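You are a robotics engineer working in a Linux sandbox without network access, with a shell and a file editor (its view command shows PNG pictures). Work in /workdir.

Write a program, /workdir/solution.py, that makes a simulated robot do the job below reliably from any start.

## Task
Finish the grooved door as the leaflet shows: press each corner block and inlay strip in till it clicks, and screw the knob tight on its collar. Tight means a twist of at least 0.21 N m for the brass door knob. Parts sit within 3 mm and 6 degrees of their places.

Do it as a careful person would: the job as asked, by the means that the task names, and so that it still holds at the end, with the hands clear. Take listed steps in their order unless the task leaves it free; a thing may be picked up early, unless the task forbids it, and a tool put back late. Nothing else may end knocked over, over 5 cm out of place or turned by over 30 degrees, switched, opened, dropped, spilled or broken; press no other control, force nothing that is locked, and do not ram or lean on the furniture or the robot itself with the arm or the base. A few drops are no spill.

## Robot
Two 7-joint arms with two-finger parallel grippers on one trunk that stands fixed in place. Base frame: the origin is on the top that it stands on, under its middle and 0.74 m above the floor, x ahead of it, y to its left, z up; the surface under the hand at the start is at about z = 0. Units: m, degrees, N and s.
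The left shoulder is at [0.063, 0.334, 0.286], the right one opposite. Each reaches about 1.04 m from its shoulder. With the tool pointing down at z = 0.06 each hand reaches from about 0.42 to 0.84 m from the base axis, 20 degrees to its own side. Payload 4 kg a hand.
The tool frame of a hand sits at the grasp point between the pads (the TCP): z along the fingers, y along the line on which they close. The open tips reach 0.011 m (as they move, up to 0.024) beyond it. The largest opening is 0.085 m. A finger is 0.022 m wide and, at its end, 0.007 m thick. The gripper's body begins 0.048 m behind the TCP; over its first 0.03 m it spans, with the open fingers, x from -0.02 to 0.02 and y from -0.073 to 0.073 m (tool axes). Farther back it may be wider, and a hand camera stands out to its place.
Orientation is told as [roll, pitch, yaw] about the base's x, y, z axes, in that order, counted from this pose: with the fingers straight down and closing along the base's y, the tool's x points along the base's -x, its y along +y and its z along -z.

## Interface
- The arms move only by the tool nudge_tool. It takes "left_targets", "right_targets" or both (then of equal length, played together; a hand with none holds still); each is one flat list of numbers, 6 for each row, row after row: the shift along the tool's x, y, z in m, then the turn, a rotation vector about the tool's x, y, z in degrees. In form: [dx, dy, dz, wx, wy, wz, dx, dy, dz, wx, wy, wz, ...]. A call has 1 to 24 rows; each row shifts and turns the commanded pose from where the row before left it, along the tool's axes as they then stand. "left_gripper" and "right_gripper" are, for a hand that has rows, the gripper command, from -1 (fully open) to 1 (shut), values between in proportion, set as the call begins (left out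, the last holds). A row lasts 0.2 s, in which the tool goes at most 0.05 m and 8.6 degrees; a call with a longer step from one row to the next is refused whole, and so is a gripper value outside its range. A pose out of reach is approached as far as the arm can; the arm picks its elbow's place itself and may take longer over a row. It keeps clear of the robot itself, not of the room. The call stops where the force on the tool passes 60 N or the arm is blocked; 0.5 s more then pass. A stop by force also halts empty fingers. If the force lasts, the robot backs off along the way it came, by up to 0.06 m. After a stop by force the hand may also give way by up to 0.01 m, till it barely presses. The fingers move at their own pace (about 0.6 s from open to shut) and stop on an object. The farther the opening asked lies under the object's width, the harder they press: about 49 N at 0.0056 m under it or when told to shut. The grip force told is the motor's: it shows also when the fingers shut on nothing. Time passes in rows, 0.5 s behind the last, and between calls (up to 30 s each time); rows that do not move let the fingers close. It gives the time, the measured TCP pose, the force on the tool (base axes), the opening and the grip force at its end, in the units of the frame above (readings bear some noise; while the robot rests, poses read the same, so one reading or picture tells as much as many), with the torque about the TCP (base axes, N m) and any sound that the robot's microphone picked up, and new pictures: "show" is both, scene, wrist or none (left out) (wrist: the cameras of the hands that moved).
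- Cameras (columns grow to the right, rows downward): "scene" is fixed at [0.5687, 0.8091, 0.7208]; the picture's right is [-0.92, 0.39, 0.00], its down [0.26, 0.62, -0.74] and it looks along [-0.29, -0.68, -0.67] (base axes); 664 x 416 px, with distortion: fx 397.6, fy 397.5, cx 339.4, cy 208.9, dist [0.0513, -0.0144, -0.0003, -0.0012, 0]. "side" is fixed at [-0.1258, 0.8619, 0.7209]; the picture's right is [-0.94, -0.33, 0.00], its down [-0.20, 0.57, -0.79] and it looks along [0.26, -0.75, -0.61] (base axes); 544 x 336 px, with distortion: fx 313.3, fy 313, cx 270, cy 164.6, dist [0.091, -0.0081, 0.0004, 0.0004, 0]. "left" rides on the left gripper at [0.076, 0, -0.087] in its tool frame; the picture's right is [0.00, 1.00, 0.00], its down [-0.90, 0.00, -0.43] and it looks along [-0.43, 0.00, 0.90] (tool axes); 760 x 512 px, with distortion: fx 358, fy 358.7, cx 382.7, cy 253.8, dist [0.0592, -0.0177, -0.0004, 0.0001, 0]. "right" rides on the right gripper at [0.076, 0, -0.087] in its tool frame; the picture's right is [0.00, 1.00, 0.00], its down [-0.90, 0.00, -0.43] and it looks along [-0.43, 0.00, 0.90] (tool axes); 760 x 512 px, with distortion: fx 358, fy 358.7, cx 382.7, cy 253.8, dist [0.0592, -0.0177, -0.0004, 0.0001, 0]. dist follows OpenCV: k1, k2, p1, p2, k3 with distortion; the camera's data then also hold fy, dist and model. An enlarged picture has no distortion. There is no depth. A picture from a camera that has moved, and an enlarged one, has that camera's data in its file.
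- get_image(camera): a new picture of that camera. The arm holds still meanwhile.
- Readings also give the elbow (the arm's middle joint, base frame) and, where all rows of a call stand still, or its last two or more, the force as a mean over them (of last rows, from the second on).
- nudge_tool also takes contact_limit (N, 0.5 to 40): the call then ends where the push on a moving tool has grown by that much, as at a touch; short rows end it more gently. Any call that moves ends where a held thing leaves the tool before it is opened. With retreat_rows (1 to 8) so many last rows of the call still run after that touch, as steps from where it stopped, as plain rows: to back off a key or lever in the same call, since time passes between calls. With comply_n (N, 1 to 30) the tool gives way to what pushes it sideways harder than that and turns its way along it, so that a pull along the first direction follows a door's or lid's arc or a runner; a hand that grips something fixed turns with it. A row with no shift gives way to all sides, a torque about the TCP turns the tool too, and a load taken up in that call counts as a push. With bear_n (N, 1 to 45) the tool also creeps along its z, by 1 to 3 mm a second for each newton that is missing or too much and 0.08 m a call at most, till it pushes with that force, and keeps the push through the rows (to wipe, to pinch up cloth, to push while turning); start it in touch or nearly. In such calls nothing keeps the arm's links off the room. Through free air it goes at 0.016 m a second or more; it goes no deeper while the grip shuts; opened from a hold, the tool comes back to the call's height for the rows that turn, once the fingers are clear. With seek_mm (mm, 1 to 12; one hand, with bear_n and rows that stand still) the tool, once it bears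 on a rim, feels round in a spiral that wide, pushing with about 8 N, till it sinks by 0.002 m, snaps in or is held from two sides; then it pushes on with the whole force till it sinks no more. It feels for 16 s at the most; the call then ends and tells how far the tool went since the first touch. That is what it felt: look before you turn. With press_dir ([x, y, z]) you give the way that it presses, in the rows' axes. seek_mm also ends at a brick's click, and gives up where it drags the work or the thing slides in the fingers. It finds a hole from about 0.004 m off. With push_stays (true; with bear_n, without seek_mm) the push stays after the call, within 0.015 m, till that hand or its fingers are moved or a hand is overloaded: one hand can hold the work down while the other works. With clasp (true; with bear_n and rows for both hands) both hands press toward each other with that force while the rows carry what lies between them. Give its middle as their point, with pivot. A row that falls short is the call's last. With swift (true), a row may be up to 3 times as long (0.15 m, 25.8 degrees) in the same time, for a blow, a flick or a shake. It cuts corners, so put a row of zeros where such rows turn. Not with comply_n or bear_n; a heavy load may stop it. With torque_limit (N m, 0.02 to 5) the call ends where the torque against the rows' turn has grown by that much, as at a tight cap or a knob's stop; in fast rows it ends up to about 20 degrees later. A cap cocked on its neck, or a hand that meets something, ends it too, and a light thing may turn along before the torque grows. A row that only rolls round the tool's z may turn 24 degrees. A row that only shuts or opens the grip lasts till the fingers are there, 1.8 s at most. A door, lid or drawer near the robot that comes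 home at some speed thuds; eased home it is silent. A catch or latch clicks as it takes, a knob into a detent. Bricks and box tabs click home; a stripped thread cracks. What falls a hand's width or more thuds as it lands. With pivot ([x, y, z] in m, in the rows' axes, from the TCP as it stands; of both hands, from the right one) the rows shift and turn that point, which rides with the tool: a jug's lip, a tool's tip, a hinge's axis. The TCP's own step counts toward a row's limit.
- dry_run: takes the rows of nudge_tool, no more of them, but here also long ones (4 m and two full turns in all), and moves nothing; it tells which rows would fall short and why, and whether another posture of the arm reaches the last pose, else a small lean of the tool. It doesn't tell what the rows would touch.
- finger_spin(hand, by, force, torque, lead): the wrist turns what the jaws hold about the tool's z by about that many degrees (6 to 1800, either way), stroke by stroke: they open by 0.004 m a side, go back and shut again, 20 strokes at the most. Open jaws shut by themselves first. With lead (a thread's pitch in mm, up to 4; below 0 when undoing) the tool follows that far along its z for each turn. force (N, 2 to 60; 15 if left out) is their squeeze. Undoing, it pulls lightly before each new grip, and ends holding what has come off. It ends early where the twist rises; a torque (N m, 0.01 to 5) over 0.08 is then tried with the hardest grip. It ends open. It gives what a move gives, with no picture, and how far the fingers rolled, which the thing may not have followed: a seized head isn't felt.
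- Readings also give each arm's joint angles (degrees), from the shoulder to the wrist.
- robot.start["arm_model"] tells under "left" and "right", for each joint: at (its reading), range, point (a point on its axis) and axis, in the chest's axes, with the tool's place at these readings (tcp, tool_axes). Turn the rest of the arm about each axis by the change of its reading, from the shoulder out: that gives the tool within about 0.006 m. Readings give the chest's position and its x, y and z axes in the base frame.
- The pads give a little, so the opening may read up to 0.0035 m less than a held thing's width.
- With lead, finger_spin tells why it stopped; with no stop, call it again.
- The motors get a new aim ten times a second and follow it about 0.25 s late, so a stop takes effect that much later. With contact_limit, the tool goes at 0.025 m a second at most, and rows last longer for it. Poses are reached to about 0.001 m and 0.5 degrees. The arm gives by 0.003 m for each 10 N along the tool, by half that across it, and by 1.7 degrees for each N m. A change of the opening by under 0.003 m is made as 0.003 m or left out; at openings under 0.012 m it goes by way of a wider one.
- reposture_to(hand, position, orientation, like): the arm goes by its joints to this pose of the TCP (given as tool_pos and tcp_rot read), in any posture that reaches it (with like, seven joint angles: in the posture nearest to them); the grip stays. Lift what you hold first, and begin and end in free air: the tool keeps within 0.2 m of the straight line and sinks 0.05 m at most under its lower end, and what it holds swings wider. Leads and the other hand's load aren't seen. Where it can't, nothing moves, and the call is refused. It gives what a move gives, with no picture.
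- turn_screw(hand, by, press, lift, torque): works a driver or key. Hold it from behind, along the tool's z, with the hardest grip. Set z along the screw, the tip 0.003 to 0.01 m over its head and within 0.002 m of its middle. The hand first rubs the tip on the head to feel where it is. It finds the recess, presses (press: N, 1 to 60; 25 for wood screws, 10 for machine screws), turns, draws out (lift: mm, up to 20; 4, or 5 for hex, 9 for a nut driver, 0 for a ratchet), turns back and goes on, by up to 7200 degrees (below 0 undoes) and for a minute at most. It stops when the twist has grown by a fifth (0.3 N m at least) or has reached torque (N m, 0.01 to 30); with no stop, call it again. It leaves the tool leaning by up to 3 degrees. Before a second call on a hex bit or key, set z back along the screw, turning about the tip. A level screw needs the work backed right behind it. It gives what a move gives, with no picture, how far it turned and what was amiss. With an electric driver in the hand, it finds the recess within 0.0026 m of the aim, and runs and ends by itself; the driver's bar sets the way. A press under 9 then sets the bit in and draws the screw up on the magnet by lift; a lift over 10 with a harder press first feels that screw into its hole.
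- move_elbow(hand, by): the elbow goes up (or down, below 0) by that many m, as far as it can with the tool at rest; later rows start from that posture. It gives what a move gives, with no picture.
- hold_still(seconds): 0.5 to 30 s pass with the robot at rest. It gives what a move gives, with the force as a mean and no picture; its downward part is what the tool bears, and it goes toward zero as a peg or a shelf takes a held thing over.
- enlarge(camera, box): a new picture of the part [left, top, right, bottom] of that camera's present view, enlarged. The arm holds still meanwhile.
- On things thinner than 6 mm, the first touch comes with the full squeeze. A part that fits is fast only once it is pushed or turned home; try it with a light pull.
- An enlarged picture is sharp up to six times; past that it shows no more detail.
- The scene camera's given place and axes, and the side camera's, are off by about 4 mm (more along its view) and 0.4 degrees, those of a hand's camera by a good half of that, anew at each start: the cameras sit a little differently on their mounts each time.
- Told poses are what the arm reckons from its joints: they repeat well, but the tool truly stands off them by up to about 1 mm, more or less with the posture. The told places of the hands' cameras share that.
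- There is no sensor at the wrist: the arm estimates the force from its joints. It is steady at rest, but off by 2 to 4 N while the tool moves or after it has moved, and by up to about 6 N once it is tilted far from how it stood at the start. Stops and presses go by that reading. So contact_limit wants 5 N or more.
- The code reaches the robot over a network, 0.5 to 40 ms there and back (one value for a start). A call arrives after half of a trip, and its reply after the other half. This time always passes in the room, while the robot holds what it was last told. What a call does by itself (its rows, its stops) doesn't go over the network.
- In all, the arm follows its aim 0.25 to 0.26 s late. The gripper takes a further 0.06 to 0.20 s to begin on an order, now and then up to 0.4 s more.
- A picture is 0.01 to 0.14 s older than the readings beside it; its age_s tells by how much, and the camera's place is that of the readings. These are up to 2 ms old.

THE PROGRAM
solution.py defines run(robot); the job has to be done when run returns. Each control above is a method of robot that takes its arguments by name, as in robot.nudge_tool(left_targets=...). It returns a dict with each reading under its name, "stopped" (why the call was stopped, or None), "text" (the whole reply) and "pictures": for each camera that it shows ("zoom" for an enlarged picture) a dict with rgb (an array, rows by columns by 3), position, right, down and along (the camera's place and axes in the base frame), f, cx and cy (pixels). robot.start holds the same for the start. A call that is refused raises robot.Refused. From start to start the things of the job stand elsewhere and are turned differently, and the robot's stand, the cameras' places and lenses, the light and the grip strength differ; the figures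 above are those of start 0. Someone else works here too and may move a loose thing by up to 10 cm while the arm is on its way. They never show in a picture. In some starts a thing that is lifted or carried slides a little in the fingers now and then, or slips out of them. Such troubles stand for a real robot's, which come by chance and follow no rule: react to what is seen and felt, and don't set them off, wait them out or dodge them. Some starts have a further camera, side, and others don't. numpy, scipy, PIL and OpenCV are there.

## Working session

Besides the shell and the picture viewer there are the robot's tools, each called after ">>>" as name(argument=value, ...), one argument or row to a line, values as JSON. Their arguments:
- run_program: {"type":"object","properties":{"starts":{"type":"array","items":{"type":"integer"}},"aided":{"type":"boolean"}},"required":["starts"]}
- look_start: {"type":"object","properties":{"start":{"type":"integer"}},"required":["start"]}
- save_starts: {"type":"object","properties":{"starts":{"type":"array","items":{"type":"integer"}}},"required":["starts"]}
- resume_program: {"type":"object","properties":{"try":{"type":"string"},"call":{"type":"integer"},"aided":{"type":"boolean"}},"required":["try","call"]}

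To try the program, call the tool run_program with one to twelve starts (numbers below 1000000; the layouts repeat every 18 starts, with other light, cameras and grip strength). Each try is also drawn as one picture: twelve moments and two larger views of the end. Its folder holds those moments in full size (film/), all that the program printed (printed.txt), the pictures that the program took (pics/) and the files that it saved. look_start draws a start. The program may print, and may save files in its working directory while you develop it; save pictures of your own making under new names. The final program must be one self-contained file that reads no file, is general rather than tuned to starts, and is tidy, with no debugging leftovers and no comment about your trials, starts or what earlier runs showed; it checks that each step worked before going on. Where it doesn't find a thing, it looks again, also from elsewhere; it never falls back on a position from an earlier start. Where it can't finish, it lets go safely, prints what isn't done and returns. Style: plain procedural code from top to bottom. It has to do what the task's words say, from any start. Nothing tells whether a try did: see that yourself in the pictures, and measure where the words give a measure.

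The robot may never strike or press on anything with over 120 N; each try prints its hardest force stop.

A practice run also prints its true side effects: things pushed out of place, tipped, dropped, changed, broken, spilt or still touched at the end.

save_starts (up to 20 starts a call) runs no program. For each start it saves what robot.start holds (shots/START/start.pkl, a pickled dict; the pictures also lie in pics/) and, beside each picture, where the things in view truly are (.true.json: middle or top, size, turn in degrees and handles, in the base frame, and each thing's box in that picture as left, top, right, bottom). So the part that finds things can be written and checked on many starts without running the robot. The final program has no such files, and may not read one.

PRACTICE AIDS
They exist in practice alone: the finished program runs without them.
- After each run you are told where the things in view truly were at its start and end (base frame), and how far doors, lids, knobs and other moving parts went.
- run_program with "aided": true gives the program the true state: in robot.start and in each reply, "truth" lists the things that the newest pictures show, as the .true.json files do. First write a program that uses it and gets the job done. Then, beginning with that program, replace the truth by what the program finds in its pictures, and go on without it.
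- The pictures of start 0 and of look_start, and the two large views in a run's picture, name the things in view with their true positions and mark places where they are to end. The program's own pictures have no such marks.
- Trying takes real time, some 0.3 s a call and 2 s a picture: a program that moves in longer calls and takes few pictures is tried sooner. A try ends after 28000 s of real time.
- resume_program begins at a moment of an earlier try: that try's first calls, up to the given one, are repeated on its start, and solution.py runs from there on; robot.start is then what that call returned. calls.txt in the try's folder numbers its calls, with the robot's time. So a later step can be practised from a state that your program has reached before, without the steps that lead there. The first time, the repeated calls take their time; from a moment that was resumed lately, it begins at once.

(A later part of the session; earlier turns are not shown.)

```bash
cd /workdir/dev/src; cat 52_finding.py 55_looking.py
```

```text
# ---------------------------------------------------------------- finding things in pictures

# Mixes of the red, green and blue tones that make a material stand out.
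BRASS, SILVER, STEEL, DARK, WHITE, LAMINATE = ((0.9, 0.5, -1), (-0.3, 0, 1.2), (-1.2, 0, 0.2), (-0.3, -0.4, -0.3),
                                               (0, 0, 1), (1.5, -1.5, 0))

# How each kind of part looks from above: the height of its outline on the table, its colour, size and turns.
OUTLINES = {"block": (0.012, BRASS, (0.025, 0.025), np.arange(0, 90, 10)),
            "knob": (0.022, BRASS, (0.031,), [0]),
            "collar": (0.006, STEEL, (0.035,), [0]),
            "long strip": (0.011, SILVER, (0.215, 0.014), np.arange(0, 180, 2.5)),
            "short strip": (0.011, SILVER, (0.111, 0.014), np.arange(0, 180, 4)),
            "brass strip": (0.011, BRASS, (0.150, 0.014), np.arange(0, 180, 3))}


def tipped(degrees, directions):
    return [turn(Z, direction) @ turn(X, degrees) for direction in directions]


# The ways in which a part can lie: first the usual ones, then the rare ones.
QUARTERS = np.arange(0, 360, 90)
STRIP_RESTS = ([turn(X, roll) for roll in (0, 90, -90, 180)], [turn(X, roll) for roll in (30, -30, 60, -60, 135, -135)])
RESTS = {"block": ([np.eye(4), turn(X, 180)] + tipped(37, QUARTERS),
                   tipped(90, QUARTERS) + tipped(65, QUARTERS) + tipped(135, QUARTERS) + tipped(37, QUARTERS + 45)
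                   + [turn(Z, -45) @ pose @ turn(Z, 45) for pose in tipped(30, QUARTERS)]),
         "knob": ([np.eye(4), turn(X, 180)], tipped(90, range(0, 360, 30)) + tipped(60, range(0, 360, 45))),
         "collar": ([np.eye(4)], tipped(25, range(0, 360, 60))),
         **{kind: STRIP_RESTS for kind in STRIP_LENGTH}}


def middle_of(part):
    return place(part.pose, SHAPES[part.kind].middle)


def spine_of(part):
    """Points along the middle of a part."""
    along = np.outer(np.linspace(-0.5, 0.5, 21), X) * STRIP_LENGTH.get(part.kind, 0)
    return place(part.pose, SHAPES[part.kind].middle + along)


def overlap(part, other):
    return distance_to(moved(other.pose, SHAPES[other.kind].solids), spine_of(part)[1:-1]).min() < 0.002


def still_needed(kind):
    return sum(each == kind for each, _ in SEATS) - sum(part.kind == kind for part in S.seated)


def ground_under(point):
    """The height of the table, a board or the door at a place."""
    low = np.array([[point[0], point[1], 0.001]])
    if distance_to(moved(S.door, [DOOR_SLAB]), low)[0] < 0:
        return DOOR_TOP
    return BOARD_TOP if distance_to(board_solids(), low)[0] < 0 else 0.0


def resting_poses(kind, seen, yaw, rests, eye):
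    """Poses in which a part would lie on the ground, or stand in a slot, and show at the point seen from the eye."""
    shape, ground, poses = SHAPES[kind], ground_under(seen), []
    for rest in rests:
        axes = turn(Z, yaw) @ rest
        heights = place(axes, shape.corners)[:, 2]
        feet = [ground]
        if ground > 0 and rest[2, 2] > 0.99 and kind not in ("knob", "collar"):
            feet = [ground - TENON] + feet * (kind == "block")
        for foot in feet:
            spot = seen + (eye - seen) * (foot + 0.75 * np.ptp(heights) - seen[2]) / (eye[2] - seen[2])
            poses.append(shift(*(spot - place(axes, shape.middle))[:2], foot - heights.min()) @ axes)
    return poses


def find_parts(views, area):
    """Roughly where the views show loose parts in an area."""
    candidates = []
    for kind, (height, colour, size, yaws) in OUTLINES.items():
        for lift in (0, 0.012) if still_needed(kind) else ():
            for match in match_outline(views, area, height + lift, colour, size, yaws, 7):
                seen, yaw = match.pose[:3, 3] + (height + lift) * Z, heading(match.pose[:3, 0])
                eye = min((view.eye for view in views), key=lambda eye: norm(eye - seen))
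                pose = resting_poses(kind, seen, yaw, [np.eye(4)], eye)[0]
                merit = match.response + 0.9 * max(0, size[0] - 0.111) - 0.04 * (lift > 0 and ground_under(seen) == 0)
                candidates.append(SimpleNamespace(kind=kind, pose=pose, seen=seen, yaw=yaw, merit=merit, failures=0))
    parts = []
    for part in sorted(candidates, key=lambda part: -part.merit):
        if part.merit > 0.68 and sum(other.kind == part.kind for other in parts) < still_needed(part.kind) \
                and not any(overlap(part, other) or overlap(other, part) for other in parts + S.seated):
            parts.append(part)
    return parts


def recognise(kind, part, views):
    """Fits a kind of part to close views of a roughly known one, trying the ways in which it can lie."""
    blockers = moved(S.door, [DOOR_SLAB]) + board_solids() + S.leaflet
    best = SimpleNamespace(score=-np.inf)
    for rests, freedom in zip(RESTS[kind], (0.1, 1.0)):
        spread = [0.006, 0.004, 0.003 * freedom, 12 * freedom, 12 * freedom, 3 if kind in STRIP_LENGTH else 12]
        result = best_fit(SHAPES[kind], resting_poses(kind, part.seen, part.yaw, rests, views[0].eye), views, spread,
                          [0.002, 0.001, 0.0005, 0.00025], turn(Z, part.yaw), blockers)
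        if result.score > best.score + 6:
            best = result
        if best.share > 0.7:
            break
    return best


def table_area():
    corners = place(S.door, box(TABLE_X, TABLE_Y, [0]))
    return np.column_stack([corners.min(0) + 0.01, corners.max(0) - 0.01])[:2]


def find_boards(views):
    """The two boards, one beyond each end of the door."""
    xs, (low, high) = table_area()
    found = {}
    for (kind, shape), (end, ys) in product(BOARDS.items(), enumerate([(low, S.door[1, 3] - 0.19), (S.door[1, 3] + 0.19, high)])):
        match, = match_outline(views, (xs, ys), BOARD_TOP, DARK, np.ptp(shape.corners, axis=0)[:2],
                               heading(S.door[:3, 0]) + np.arange(-16, 17, 2))
        nearest = sorted(views, key=lambda view: norm(view.eye - match.pose[:3, 3]))[:4]
        found[kind, end] = best_fit(shape, [match.pose @ shift(0, aside) for aside in np.arange(-0.024, 0.025, 0.008)],
                                    nearest, [0.004, 0.004, 0, 0, 0, 1.5], [0.0015, 0.0007])
        found[kind, end].kind = kind
    pairs = [[found[kind, end] for kind, end in zip(BOARDS, ends)] for ends in ((0, 1), (1, 0))]
    return [board for board in max(pairs, key=lambda pair: pair[0].share + pair[1].share) if board.share > 0.3]


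def find_door(views):
    """The door's pose, or None."""
    match, = match_outline(views, ((-0.1, 0.75), (-0.65, 0.65)), DOOR_TOP, LAMINATE, (0.216, 0.38), np.arange(-30, 31, 2))
    result = fit(DOOR, match.pose, views, [0.006, 0.006, 0, 0, 0, 2], [0.003, 0.002, 0.001])
    return result.pose if match.response > 0.22 and match.response + result.share > 0.7 else None


def find_leaflet(views):
    """The leaflet's pose, found by its white margin, or None."""
    poses = [S.door @ turn(Z, yaw) for yaw in range(-12, 13, 2)]
    places = box(np.arange(0.11, 0.28, 0.005), np.arange(-0.2, 0.201, 0.01), [0]) @ S.door[:3, :3].T
    rim = LEAFLET.points[::4]
    inwards = np.cross(LEAFLET.tangents[::4], np.cross(*np.diff(LEAFLET_FACE[:3], axis=0)))
    inwards *= 0.005 / norm(inwards, axis=1, keepdims=True)
    merit = np.zeros((len(poses), len(places)))
    for view, (index, pose) in product(views, enumerate(poses)):
        inner, outer = (project(view, place(pose, rim + side * inwards) + places[:, None])[0] for side in (1, -1))
        contrast = sample(view.tone, inner)[..., 2] - sample(view.tone, outer)[..., 2]
        merit[index] += (np.tanh(contrast / 0.4) * in_picture(view, inner) * in_picture(view, outer)).mean(1)
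    index, spot = np.unravel_index(merit.argmax(), merit.shape)
    result = fit(LEAFLET, shift(*places[spot]) @ poses[index], views, [0.004, 0.006, 0, 0, 0, 1.5], [0.002, 0.001])
    return result.pose if result.share > 0.3 else None


# ---------------------------------------------------------------- looking

def lens_at(hand, pose):
    """What a hand's camera would see with the tool at a pose."""
    camera = pose @ S.mount[hand]
    return SimpleNamespace(**{**vars(S.lens[hand]), "camera": camera, "eye": camera[:3, 3]})


def look(hand, points=None, margin=0.015):
    """A picture from a hand's camera; enlarged round the points if any are given."""
    if points is not None:
        lens = lens_at(hand, tool_pose(hand))
        pixels, depth = project(lens, points)
        size = np.array(lens.rgb.shape[1::-1], float)
        border = margin * lens.focal[0] / np.median(depth)
        low, high = np.clip(pixels.min(0) - border, 0, size), np.clip(pixels.max(0) + border, 0, size)
        half = size / 2 * max(((high - low) / size).max(), 0.2)
        if half[0] < 0.4 * size[0]:
            middle = np.clip((low + high) / 2, half, size - half)
            corners = [int(value) for value in np.r_[middle - half, middle + half]]
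            return make_view(S.robot.enlarge(camera=hand, box=corners)["pictures"]["zoom"], hand)
    return make_view(S.robot.get_image(camera=hand)["pictures"][hand], hand)


def corners_of(part):
    return place(part.pose, SHAPES[part.kind].corners)


def calibrate_camera(hand):
    """Finds where the camera really sits on the hand from how it sees the open fingers; tells whether that worked."""
    a, tip = opening_of(hand) / 2, tip_depth(opening_of(hand))
    outline = [(side * x, z) for side in (-1, 1) for x, z in ((0.0109, tip - 0.0372), (0.0109, tip - 0.0021), (0.0088, tip))]
    pads = make_shape(*[np.array([(x, side * y, z) for x, z in outline for y in ys])
                        for side in (-1, 1) for ys in ((a, a + 0.0015), (a + 0.0015, a + 0.0066))])
    view = look(hand)
    view.blockers = []
    result = best_fit(pads, [view.tool @ shift(0, 0, z) for z in (-0.004, 0, 0.004)], [view],
                      [0.003] * 3 + [0.01] * 3, [0.002, 0.001, 5e-4, 2e-4, 1e-4], view.tool)
    if result.share > 0.45:
        S.mount[hand] = inv(result.pose) @ view.camera
    return result.share > 0.45


def camera_pose(hand, eye, yaw, pitch):
    """The tool pose that puts the camera at the eye; the pitch tips the camera's view back towards straight down."""
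    axes = turn(Z, yaw) @ turn(Y, pitch) @ DOWN
    return shift(*(eye - place(axes, S.mount[hand][:3, 3]))) @ axes


def reach_cost(hand, point):
    """Prefers the nearer arm, and the one that is at work already."""
    return 2 * norm((point - S.arms[hand].points[0])[:2]) + 0.3 * (not is_parked(OTHER[hand]))


def look_at(target, distance, yaws):
    """Brings the camera of an empty hand to where it sees the target from that far, turned to one of the yaws."""
    choices = []
    for hand, (rank, yaw), (slant, pitch) in product(HANDS, enumerate(yaws), ((20, 0), (15, 20), (35, 0), (0, 15))):
        eye = target + place(turn(Z, yaw) @ turn(Y, -slant), [0, 0, distance])
        if S.load[hand] or hidden(S.leaflet + MAST + trunks(), target[None] + 0.01 * Z, eye, 0.005)[0]:
            continue
        posture = best_posture(hand, [camera_pose(hand, eye, yaw, pitch)], finger_spheres(opening_of(hand)), TRAVEL_FLOOR)
        if posture:
            posture.cost += 0.15 * (rank // 2) + 0.02 * abs(slant - 20) + reach_cost(hand, target)
            choices.append(posture)
    if not choices:
        raise Trouble("no camera can get a view of the place")
    go_alone(cheapest(choices))
    return cheapest(choices).hand


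def table_cells():
    xs, ys = (np.arange(low + 0.04, high - 0.03, 0.025) for low, high in (TABLE_X, TABLE_Y))
    cells = place(S.door, box(xs, ys, [0.01]))
    return cells[distance_to(S.leaflet + MAST + trunks(), cells) > 0.015]


def cells_seen(lens, cells, blockers):
    seen = in_picture(lens, project(lens, cells)[0], 25) & (norm(cells - lens.eye, axis=1) < 1.3 * lens.eye[2])
    seen[seen] = ~hidden(blockers + S.leaflet, cells[seen], lens.eye, 0.005)
    return seen


def look_over(cells, weights, height):
    """Pictures from above that together show the cells, as far as their weights make it worth while."""
    fingers = [solid(piece) for piece in finger_pieces(WIDEST)]
    choices = []
    for _ in range(200):
        eye = cells[S.random.choice(len(cells), p=weights / weights.sum())] + [*S.random.normal(0, 0.04, 2), height]
        hand = "left" if eye[1] + S.random.normal(0, 0.04) > S.door[1, 3] / 2 else "right"
        pose = camera_pose(hand, eye, S.random.uniform(0, 360), S.random.choice([5, 15]))
        posture = best_posture(hand, [pose], finger_spheres(WIDEST), TRAVEL_FLOOR)
        if posture and posture.cost < 2.5 and not S.load[hand]:
            posture.seen = cells_seen(lens_at(hand, pose), cells, moved(pose, fingers) + MAST + trunks())
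            choices.append(posture)
    plan, wanted = [], weights.copy()
    while choices and len(plan) < 12:
        posture = max(choices, key=lambda choice: wanted @ choice.seen / (4 + choice.cost))
        if wanted @ posture.seen < 0.015 * weights.sum():
            break
        plan.append(posture)
        wanted[posture.seen] *= 0.05
    views = []
    for posture in sorted(plan, key=lambda posture: (is_parked(posture.hand), posture.hand, posture.joints[6])):
        try:
            go_alone(posture)
            set_opening(posture.hand, WIDEST)
            views.append(look(posture.hand))
        except Trouble:
            back_off()
    return views


def locate_door(start):
    """Finds the door in the first pictures, or else from higher up; until then it is taken to lie straight ahead."""
    views = [make_view(picture, name if name in HANDS else None) for name, picture in start["pictures"].items()]
    for attempt in range(4):
        pose = find_door(views)
        if pose is not None:
            S.door = pose
            return
        hand = HANDS[attempt % 2]
        move(hand, shift(-0.06, 0, max(0.0, 0.4 - tool_pose(hand)[2, 3])) @ tool_pose(hand))
        views += [look(hand), make_view(S.robot.get_image(camera="scene")["pictures"]["scene"])]
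    raise Trouble("the door was not found")


def survey():
    """Looks over the table until the leaflet, the boards and all parts that are still needed are found."""
    views = []
    for attempt in range(3):
        cells = table_cells()
        seen = sum(cells_seen(view, cells, view.blockers).astype(float) for view in views) + np.zeros(len(cells))
        views += look_over(cells, 0.1 ** seen, 0.4 - 0.05 * attempt)
        if not views:
            continue
        S.door = fit(DOOR, S.door, views, [0.008, 0.008, 0, 0, 0, 1.5], [0.004, 0.002, 0.001]).pose
        leaflet = find_leaflet(views)
        if leaflet is not None:
            S.leaflet = moved(leaflet, [LEAFLET_BODY])
        S.boards = find_boards(views)
        S.loose = find_parts(views, table_area())
        if leaflet is not None and len(S.boards) == len(BOARDS) and len(S.loose + S.seated) == len(SEATS):
            return


def search_near(point):
    """Looks anew at the loose parts round a place."""
    cells = table_cells()
    cells = cells[norm((cells - point)[:, :2], axis=1) < 0.16]
    views = look_over(cells, np.ones(len(cells)), 0.33) if len(cells) else []
    if views:
        table = table_area()
        found = find_parts(views, np.clip(point[:2, None] + [-0.26, 0.26], table[:, :1], table[:, 1:]))
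        kept = [part for part in S.loose if norm((middle_of(part) - point)[:2]) > 0.14
                and not any(overlap(part, other) or overlap(other, part) for other in found)]
        S.loose = found + kept


def examine(part):
    """Takes a close look at a roughly known part; tells whether it is there, and then notes just how it lies."""
    turns = (90, 270, 60, 240, 120, 300, 30, 210, 150, 330, 0, 180) if part.kind in STRIP_LENGTH else range(0, 360, 45)
    hand = look_at(middle_of(part), 0.21, part.yaw + np.array(turns))
    view = look(hand, corners_of(part), 0.025)
    kinds = ("block", "knob") if part.kind in ("block", "knob") else (part.kind,)
    results = {kind: recognise(kind, part, [view]) for kind in kinds}
    kind = max(kinds, key=lambda kind: results[kind].score)
    if results[kind].share < 0.5:
        return False
    part.kind, part.pose, part.view = kind, results[kind].pose, view
    part.seen = middle_of(part)
    return True


def find(kind, near):
    """The loose part of a kind that lies nearest to a place, closely examined."""
    for attempt in range(6):
        parts = [part for part in S.loose if part.kind == kind]
        if not parts:
            survey()
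            parts = [part for part in S.loose if part.kind == kind]
        if parts:
            part = min(parts, key=lambda part: norm(middle_of(part) - near) + part.failures)
            if not examine(part):
                S.loose = [other for other in S.loose if other is not part]
                search_near(middle_of(part))
            elif part.kind == kind:
                return part
    raise Trouble("no %s was found" % kind)
```

```bash
cd /workdir/dev/src; cat 60_grasping.py 70_seating.py 80_knob.py 90_run.py
```

```text
# ---------------------------------------------------------------- choosing a grip

# How low fingers may reach on a part, in its own frame, so that they stay above the door when it is seated.
LOWEST_TIP = {"block": TENON + 0.0015, "collar": 0.0012, "knob": 0.012, **{kind: TENON + 0.0015 for kind in STRIP_LENGTH}}
SYMMETRY = {"block": 90, "collar": 30, "knob": 30, **{kind: 180 for kind in STRIP_LENGTH}}
HOVER = 0.045


def ways_to_hold(kind):
    """For each way: the pads' axes at the middle of the faces held, in the part's frame, and points on those faces."""
    if kind in STRIP_LENGTH:
        reach = STRIP_LENGTH[kind] / 2 - 0.012
        holds = [(shift(x, 0, z) @ turn(X, roll), width, 0.007, 0.004, least)
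                 for x in np.linspace(-reach, reach, 1 + 2 * int(reach / 0.01))
                 for roll, z, width, least in ((0, 0.010, 0.012, 0.3), (90, 0.008, 0.016, 0.7))]
        tilts = [side + tilt for side in (0, 180) for tilt in (-30, -15, 0, 15, 30)]
    else:
        z, width, half_length, half_height, apart = {"block": (0.010, 0.024, 0.012, 0.004, 90), "knob": (0.021, 0.030, 0.001, 0.005, 22.5),
                                                     "collar": (0.004, 0.034, 0.001, 0.004, 22.5)}[kind]
        holds = [(turn(Z, yaw) @ shift(0, 0, z), width, half_length, half_height, 0.15 if kind == "block" else 0.4)
                 for yaw in np.arange(0, 180, apart)]
        tilts = np.arange(-180, 180, 15)
    ways = []
    for (frame, width, half_length, half_height, least), tilt in product(holds, tilts):
        face = box(np.linspace(-half_length, half_length, 9), [0], np.linspace(-half_height, half_height, 9))
        ways.append(SimpleNamespace(frame=frame @ DOWN @ turn(Y, tilt), width=width, face=place(turn(Y, -tilt), face), least=least))
    return ways


def firmest_grip(kind, way, pose, solids, for_seat):
    """Shifts the pads on a part at a pose to where they hold most of it and keep off the solids; None if they cannot."""
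    shifts = box(np.arange(-0.009, 0.0091, 0.003), [0], np.arange(-0.01, 0.0071, 0.0005))
    on_pad = way.face - shifts[:, None]
    held = (np.clip((PAD_HALF_WIDTH - np.abs(on_pad[..., 0])) / 0.003, 0, 1) * np.clip(0.5 - on_pad[..., 2] / 0.001, 0, 1)).mean(1)
    cost = 2 * (1 - held) + 20 * np.abs(shifts[:, 0]) + 10 * np.abs(shifts[:, 2])
    shifts[:, 2] -= tip_depth(way.width)
    tips = place(way.frame, shifts[:, None] + [(x, 0, tip_depth(way.width)) for x in (-PAD_HALF_WIDTH, PAD_HALF_WIDTH)])
    usable = (held >= way.least) & (place(pose, tips)[..., 2].min(1) > 0.0012)
    if for_seat:
        usable &= tips[..., 2].min(1) > LOWEST_TIP[kind] - 1e-6
    shifts, cost = shifts[usable], cost[usable]

    def gaps(opening, back=0.0):
        return distance_to(solids, place(pose @ way.frame, shifts[:, None] + finger_points(opening) - back * Z)).min(1, initial=1)

    cost = np.where(gaps(way.width) > 0.001, cost, np.inf)
    best = None
    for spare, penalty in ((0.007, 0), (0.0045, 0.3), (0.003, 0.7), (0.002, 1.2)):
        opening = way.width + 2 * spare
        if np.isfinite(cost).any() and (not best or cost.min() + penalty < best.cost):
            free = np.where(np.minimum(gaps(opening), gaps(opening, 0.01)) > 0.001, cost + penalty, np.inf)
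            if free.min() < (best.cost if best else np.inf):
                best = SimpleNamespace(tool=way.frame @ shift(*shifts[free.argmin()]), opening=opening, cost=free.min())
    return best


def shows_an_end(hand, load):
    """Whether the hand's camera sees an end of the strip that it holds."""
    lens, ends = lens_at(hand, np.eye(4)), spine_of(SimpleNamespace(kind=load.kind, pose=load.grip))[[0, -1]]
    return (in_picture(lens, project(lens, ends)[0], 20) & (ends[:, 0] > 0.025)).any()


def plan_seating(hand, load, seat):
    """The posture in which a hand best puts its load on the seat; None if it cannot, held as it is."""
    if lean(-load.grip[2, :3]) > 50 or (load.kind in STRIP_LENGTH and not shows_an_end(hand, load)):
        return None
    solids, choices = things_near((S.door @ seat)[:3, 3]), []
    for yaw in range(0, 360, SYMMETRY[load.kind]):
        goal = S.door @ seat @ turn(Z, yaw) @ inv(load.grip)
        if distance_to(solids, place(goal, finger_points(load.width + 0.006))).min() > -0.0015:
            posture = best_posture(hand, [shift(0, 0, HOVER) @ goal, goal])
            if posture:
                posture.seat = seat @ turn(Z, yaw)
                choices.append(posture)
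    return cheapest(choices)


def plan_grasp(part, seat):
    """The best hand and grip for a part: one that can take it to its seat, or else one from which to grip it anew."""
    options = []
    for way in ways_to_hold(part.kind):
        slant, off_top, off_middle = lean(-(part.pose @ way.frame)[:3, 2]), lean(-way.frame[:3, 2]), abs(way.frame[0, 3])
        if slant < 56:
            if off_top < 50:
                options.append((slant / 40 + off_top / 40 + off_middle / 0.05, way, True))
            if part.kind in STRIP_LENGTH:
                options.append((5 + slant / 40 + max(0, 0.043 - off_middle) / 0.015 + off_middle / 0.2, way, False))
            else:
                options.append((6 + slant / 60 + off_top / 20, way, False))
    solids, best = things_near(middle_of(part), part), None
    for base_cost, way, direct in sorted(options, key=lambda option: option[0]):
        if best and base_cost + 1.5 > best.cost:
            break
        grip = firmest_grip(part.kind, way, part.pose, solids, direct)
        for hand, flip in product(HANDS, (0, 180)) if grip else ():
            tool = part.pose @ grip.tool @ turn(Z, flip)
            posture = best_posture(hand, [tool @ shift(0, 0, -HOVER), tool, shift(0, 0, HOVER) @ tool])
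            if posture:
                posture.load = SimpleNamespace(kind=part.kind, grip=inv(tool) @ part.pose, width=way.width)
                posture.opening = grip.opening
                posture.cost += base_cost + grip.cost + reach_cost(hand, tool[:3, 3]) - 0.5 + part.failures * S.random.random()
                if direct and (not best or posture.cost < best.cost):
                    seating = plan_seating(hand, posture.load, seat)
                    posture.cost += 0.5 * seating.cost if seating else np.inf
                if posture.cost < (best.cost if best else np.inf):
                    best = posture
    return best


# ---------------------------------------------------------------- picking up, handing over and setting down

def feel_towards(hand, pose, stride=0.004, limit=8):
    """Moves slowly to a pose and stops at a touch; tells how far from it the tool ended."""
    nudge(hand, rows_through(hand, [pose], stride), contact_limit=limit)
    check_load(hand)
    return norm(tool_pose(hand)[:3, 3] - pose[:3, 3])


def close_on(hand, load):
    """Shuts the fingers; if they do not find the width that they should, they open again."""
    before = opening_of(hand)
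    set_opening(hand, 0)
    if not load.width - 0.0045 < opening_of(hand) < load.width + 0.002:
        set_opening(hand, before)
        raise Trouble("the fingers did not close properly on the %s" % load.kind)
    S.load[hand] = load


def let_go(hand, spare=0.004):
    load, S.load[hand] = S.load[hand], None
    set_opening(hand, load.width + 2 * spare)


def pick_up(part, seat):
    """Grips a part that was just examined and lifts it; tells with which hand."""
    plan = plan_grasp(part, seat)
    part.failures += 1
    if not plan:
        raise Trouble("no way to grip the %s" % part.kind)
    hand, load, shape = plan.hand, plan.load, SHAPES[part.kind]
    set_opening(hand, plan.opening)
    go_alone(plan)
    view, blockers = look(hand, corners_of(part)), moved(S.door, [DOOR_SLAB]) + board_solids()
    both = fit(shape, part.pose, [part.view, view], [0.002, 0.002, 0.0005, 1, 1, 2], [0.001, 0.0005], None, blockers)
    result = fit(shape, both.pose, [view], [0.002, 0.002, 1e-4, 0.2, 0.2, 2], [0.001, 0.0005, 0.00025], None, blockers)
    if result.share < 0.45:
        raise Trouble("the %s is no longer where it was" % part.kind)
    part.pose = result.pose
    tool = part.pose @ inv(load.grip)
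    move(hand, tool @ shift(0, 0, -0.026))
    move_exactly(hand, tool @ shift(0, 0, -0.022))
    if feel_towards(hand, tool) > 0.0025:
        raise Trouble("the fingers met something on the way to the %s" % part.kind)
    load.grip = inv(tool_pose(hand)) @ part.pose
    close_on(hand, load)
    S.loose = [other for other in S.loose if other is not part]
    move(hand, shift(0, 0, 0.012) @ tool_pose(hand), 0.004)
    move(hand, shift(0, 0, HOVER) @ tool_pose(hand))
    return hand


def see_load(hand, holder, view):
    """Measures in a view how a held part lies now; a part that slid has stayed flat between the pads."""
    load = S.load[holder]
    shape, tool = SHAPES[load.kind], tool_pose(holder)
    spread = [0.004, 0.001, 0.003, 1.5, 5, 1.5] if hand == holder else [0.005, 0.003, 0.004, 1.5, 5, 1.5]
    blurs = [0.002, 0.001, 0.0005, 0.00025, 0.00015]
    result = fit(shape, tool @ load.grip, [view], spread, blurs, tool)
    if result.share < 0.6:
        slides = product((-0.008, 0, 0.008), (0, 0.004), (-12, 0, 12))
        guesses = [tool @ shift(x, 0, z + 0.02) @ turn(Y, angle) @ shift(0, 0, -0.02) @ load.grip for x, z, angle in slides]
        result = best_fit(shape, guesses, [view], spread, blurs, tool)
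    if result.share < 0.4:
        raise Trouble("the %s was not made out in the hand" % load.kind)
    return result.pose


def measure_grip(hand):
    load = S.load[hand]
    view = look(hand, place(tool_pose(hand) @ load.grip, SHAPES[load.kind].corners))
    load.grip = inv(view.tool) @ see_load(hand, hand, view)
    return view


def plan_handover(giver, seat):
    """Postures in which the other hand can take a strip by the sides of its head, if possible ready for its seat."""
    taker, given, grips = OTHER[giver], S.load[giver], []
    for way, flip in product(ways_to_hold(given.kind), (0, 180)):
        off_top = lean(-way.frame[:3, 2])
        if off_top < 50 and abs(way.frame[0, 3] - inv(given.grip)[0, 3]) > 0.038:
            grip = firmest_grip(given.kind, way, shift(0, 0, 1), [], True)
            load = SimpleNamespace(kind=given.kind, grip=inv(grip.tool @ turn(Z, flip)), width=way.width)
            hand_spheres = np.vstack([HAND_SPHERES, finger_spheres(0.024)])
            gap = (cdist(*(place(inv(each.grip), hand_spheres[:, :3]) for each in (given, load)))
                   - hand_spheres[:, 3] - hand_spheres[:, 3:]).min()
            if gap > 0.008 and shows_an_end(taker, load):
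                load.cost = off_top / 20 + abs(way.frame[0, 3]) / 0.03 + 2 * max(0, 1 - gap / 0.025)
                grips.append(load)
    grips = sorted(grips, key=lambda load: load.cost)[:24]
    for load in grips:
        load.cost += 0 if plan_seating(taker, load, seat) else 10
    choices = []
    for load in sorted(grips, key=lambda load: load.cost)[:4]:
        into_strip = given.grip[2, :3] + load.grip[2, :3]
        level = turn(X, -90 - heading(into_strip[1:])) if norm(into_strip[1:]) > 0.3 else turn(X, 90)
        for _ in range(60):
            spot = S.random.uniform((0.18, -0.2, 0.1), (0.42, 0.2, 0.26))
            pose = shift(*spot) @ turn(Z, S.random.uniform(0, 360)) @ turn(X, S.random.normal(0, 12)) @ level
            giving, taking = pose @ inv(given.grip), pose @ inv(load.grip)
            first = best_posture(giver, [giving, giving @ shift(0, 0, -0.05)], finger_spheres(given.width, given), TRAVEL_FLOOR)
            second = first and best_posture(taker, [taking @ shift(0, 0, -0.05), taking], finger_spheres(0.024), TRAVEL_FLOOR, first)
            if second and off_table(spot[None])[0] < -0.04:
                choices.append(SimpleNamespace(giving=first, taking=second, load=load,
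                                               cost=load.cost + first.cost + second.cost + 5 * spot[2]))
        if len(choices) >= 6:
            break
    return cheapest(choices)


def hand_over(giver, seat):
    """Passes a strip to the other hand; tells which hand that is."""
    plan = plan_handover(giver, seat)
    if not plan:
        raise Trouble("no way to hand the %s over" % S.load[giver].kind)
    taker, load = OTHER[giver], plan.load
    set_opening(taker, load.width + 0.016)
    go_alone(plan.giving)
    travel(plan.taking)
    for back in (0.05, 0.022):
        move_exactly(taker, tool_pose(giver) @ S.load[giver].grip @ inv(load.grip) @ shift(0, 0, -back), 0.0015, 0.7)
        S.load[giver].grip = inv(tool_pose(giver)) @ see_load(taker, giver, look(taker))
    strip = tool_pose(giver) @ S.load[giver].grip
    if feel_towards(taker, strip @ inv(load.grip)) > 0.0025:
        raise Trouble("the fingers met something on the way to the %s" % load.kind)
    load.grip = inv(tool_pose(taker)) @ strip
    close_on(taker, load)
    let_go(giver, 0.008)
    move(giver, tool_pose(giver) @ shift(0, 0, -0.05), 0.015)
    return taker


def set_down(hand):
    """Lays the held part on a free spot that both hands reach, as nearly upright as the grip allows."""
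    load, shape = S.load[hand], SHAPES[S.load[hand].kind]
    if load.kind in STRIP_LENGTH:
        rests = [turn(X, roll) for roll in (90, -90, 180, 0)]
    else:
        rests = [np.eye(4)] + [turn(X, 90) @ turn(Z, yaw) for yaw in range(0, 360, SYMMETRY[load.kind])] + [turn(X, 180)]
    cells = table_cells()
    solids = [planes for planes in things_near(S.door[:3, 3], reach=1.0) if planes is not TABLE_TOP]
    room = np.minimum(distance_to(solids, cells), -off_table(cells) - 0.02)
    cells = cells[np.argsort(np.abs(cells[:, 1]) + 0.5 * np.abs(cells[:, 0] - 0.3) - 10 * np.minimum(room, 0.045))]
    for rest in rests:
        axes = [turn(Z, yaw) @ rest for yaw in range(0, 360, 30)]
        if lean(-(rest @ inv(load.grip))[:3, 2]) > 56:
            continue
        for cell in cells[:80]:
            choices = []
            for each in axes:
                pose = shift(*(cell - place(each, shape.middle))[:2], -place(each, shape.corners)[:, 2].min()) @ each
                tool, spine = pose @ inv(load.grip), spine_of(SimpleNamespace(kind=load.kind, pose=pose))
                fingers = place(tool, finger_points(load.width + 0.012))
                if distance_to(solids, np.vstack([fingers, spine])).min() > 0.012 and fingers[:, 2].min() > -0.001:
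                    choices.append(best_posture(hand, [shift(0, 0, HOVER) @ tool, tool, tool @ shift(0, 0, -HOVER)]))
            plan = cheapest(choices)
            if plan:
                go_alone(plan)
                move(hand, shift(0, 0, 0.008) @ plan.poses[1])
                feel_towards(hand, plan.poses[1], 0.002, 6)
                part = SimpleNamespace(kind=load.kind, pose=tool_pose(hand) @ load.grip, failures=0)
                part.seen, part.yaw = middle_of(part), heading(part.pose[:3, 0] if abs(part.pose[2, 0]) < 0.7 else part.pose[:3, 1])
                S.loose.append(part)
                let_go(hand, 0.006)
                move(hand, plan.poses[2])
                return
    raise Trouble("no free spot for the %s" % load.kind)


# ---------------------------------------------------------------- putting parts in their seats

# How far above its seat a part first meets the door, its neighbours or the stud, and how far above it it comes to rest.
MEETS = {"block": TENON, "collar": STUD_TOP - DOOR_TOP, "knob": 0.010, **{kind: 0.010 for kind in STRIP_LENGTH}}
RESTS_AT = {"block": 0.0012, "collar": 0.0, "knob": 0.0064, **{kind: 0.0012 for kind in STRIP_LENGTH}}


def see_door(view, held=()):
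    """The door's pose as one close view shows it."""
    parts = [planes for part in S.seated for planes in moved(part.pose, SHAPES[part.kind].solids)]
    result = fit(DOOR, S.door, [view], [0.003, 0.003, 0.002, 0.4, 0.4, 0.7], [0.002, 0.001, 0.0005, 0.00025], None,
                 parts + list(held))
    if result.share < 0.4 or result.count < 40:
        raise Trouble("the door was not made out")
    return result.pose


def aim(hand, seat):
    """Measures the held part and the door with the same camera; gives the tool pose in which the part would be seated."""
    load = S.load[hand]
    view = measure_grip(hand)
    if view.focal[0] > 1.1 * S.lens[hand].focal[0]:
        view = look(hand)
    return see_door(view, moved(view.tool @ load.grip, SHAPES[load.kind].solids)) @ seat @ inv(load.grip)


def down_for(hand):
    return (-tool_pose(hand)[2, :3]).tolist()


def insert(hand, plan):
    """Lines the held part up over its seat and lowers it in until it rests."""
    kind = S.load[hand].kind
    go_alone(plan)
    for _ in range(3):
        goal = aim(hand, plan.seat)
        above = shift(0, 0, MEETS[kind] + 0.004)
        for _ in range(3):
            move_exactly(hand, above @ goal, 0.0004, 0.25)
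            last, goal = goal, aim(hand, plan.seat)
            change = step_between(last, goal)
            if norm(change[:3]) < 0.0008 and norm(change[3:]) < 1.5:
                break
        move_exactly(hand, above @ goal, 0.0004, 0.25)
        feel_towards(hand, shift(0, 0, RESTS_AT[kind] - 0.002) @ goal, 0.002)
        if tool_pose(hand)[2, 3] - goal[2, 3] > RESTS_AT[kind] + 0.0018:
            nudge(hand, [np.zeros(6)] * 3, bear_n=10, seek_mm=3, press_dir=down_for(hand))
            check_load(hand)
        if tool_pose(hand)[2, 3] - goal[2, 3] < RESTS_AT[kind] + 0.0018:
            return goal
        rise(hand, MEETS[kind] + 0.02)
    raise Trouble("the %s did not go into its seat" % kind)


def see_seat(hand, kind, seat):
    """How far the part on a seat is from being home, as a shift and a turn; None if no such part is there."""
    shape = SHAPES[kind]
    view = look(hand)
    door = see_door(view, moved(S.door @ seat, shape.solids))
    close = look(hand, place(door @ seat, shape.corners)) if kind not in STRIP_LENGTH else view
    result = best_fit(shape, [door @ seat @ shift(0, 0, z) for z in (0, 0.003)], [close], [2e-4, 2e-4, 0.003, 1, 1, 0.5],
                      [0.001, 0.0005, 0.00025], door, moved(door, [DOOR_SLAB]))
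    return step_between(door @ seat, result.pose) if result.share > 0.45 else None


def plan_press(point):
    """A posture for pressing down on a point with the tips of shut fingers."""
    choices, points = [], finger_points(0)
    for tilt in (0, 15, -15, 30, -30):
        for hand in HANDS:
            for yaw in heading(-tool_pose(hand)[:3, 0]) + np.arange(0, 360, 30):
                axes = turn(Z, yaw) @ turn(Y, tilt) @ DOWN
                tips = place(axes, points)
                tool = shift(*(point - tips[tips[:, 2] < tips[:, 2].min() + 1e-4].mean(0))) @ axes
                posture = best_posture(hand, [shift(0, 0, 0.02) @ tool, tool])
                if posture:
                    posture.cost += abs(tilt) / 15 + reach_cost(hand, point) + is_parked(hand)
                    choices.append(posture)
        if choices and cheapest(choices).cost < 2:
            break
    if not choices:
        raise Trouble("no way to press on the seat")
    return cheapest(choices)


def press(point):
    """Presses on a point, harder and harder, until something clicks; tells with which hand."""
    plan, snaps = plan_press(point), S.snaps
    hand = plan.hand
    go_alone(plan)
    set_opening(hand, 0)
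    feel_towards(hand, shift(0, 0, -0.003) @ plan.poses[1])
    for force in (25, 35, 45):
        if S.snaps == snaps:
            nudge(hand, [np.zeros(6)] * 5, bear_n=force, press_dir=down_for(hand))
    if S.snaps == snaps:
        nudge(hand, [np.r_[down_for(hand), 0, 0, 0] * 0.001] * 4)
    rise(hand, 0.05)
    return hand


def press_home(kind, seat):
    """Presses a part that lies in its seat until it clicks, and checks that it sits flush."""
    reach = 0.35 * STRIP_LENGTH.get(kind, 0)
    for along in (0, reach, -reach):
        hand = press(place(S.door @ seat, [along, 0, HEAD_TOP]))
        set_opening(hand, 0.05)
        error = see_seat(hand, kind, seat)
        if error is None:
            raise Trouble("the %s is not in its seat" % kind)
        if S.snaps and error[2] < 0.0009:
            return
    raise Trouble("the %s did not click in" % kind)


# ---------------------------------------------------------------- the knob

def screw_tight(hand, goal):
    for _ in range(4):
        if "twist" in command("finger_spin", hand=hand, by=1080, force=20, torque=0.3, lead=1.0)["text"].split("stopped")[-1]:
            break
    S.load[hand] = None
    set_opening(hand, 0.045)
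    rise(hand, 0.06)


# ---------------------------------------------------------------- the job

def holder():
    return next((hand for hand in HANDS if S.load[hand]), None)


def fetch(kind, seat):
    """Gets a part of the kind into a hand that can seat it; gives the posture for doing so."""
    for _ in range(6):
        hand = holder() or pick_up(find(kind, (S.door @ seat)[:3, 3]), seat)
        measure_grip(hand)
        plan = plan_seating(hand, S.load[hand], seat)
        if plan:
            return plan
        if kind in STRIP_LENGTH:
            hand_over(hand, seat)
        else:
            set_down(hand)
    raise Trouble("the %s could not be gripped for its seat" % kind)


def fit_part(kind, seat):
    plan = fetch(kind, seat)
    hand = plan.hand
    S.snaps = 0
    goal = insert(hand, plan)
    if kind == "knob":
        screw_tight(hand, goal)
        return
    let_go(hand)
    rise(hand, 0.025)
    if kind != "collar":
        press_home(kind, seat)


def get_ready(robot):
    start = robot.start
    S.robot, S.reading, S.snaps, S.random = robot, start, 0, np.random.default_rng(1)
    S.arms = {hand: read_arm(start, hand) for hand in HANDS}
    S.mount, S.load = dict.fromkeys(HANDS, CAMERA_MOUNT), dict.fromkeys(HANDS)
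    S.leaflet, S.boards, S.loose, S.seated = [], [], [], []
    S.lens = {hand: make_view(start["pictures"][hand], hand) for hand in HANDS}
    for hand in HANDS:
        calibrate_camera(hand)
    locate_door(start)
    S.leaflet = moved(S.door, [LEAFLET_ZONE])
    S.parking = {hand: find_parking(hand) for hand in HANDS}
    survey()


def run(robot):
    get_ready(robot)
    for kind, seat in SEATS:
        for attempt in range(6):
            try:
                fit_part(kind, seat)
                S.seated.append(SimpleNamespace(kind=kind, pose=S.door @ seat))
                break
            except Trouble as trouble:
                print("%s: %s" % (kind, trouble))
                back_off()
        else:
            break
    for hand in HANDS:
        park(hand)
```

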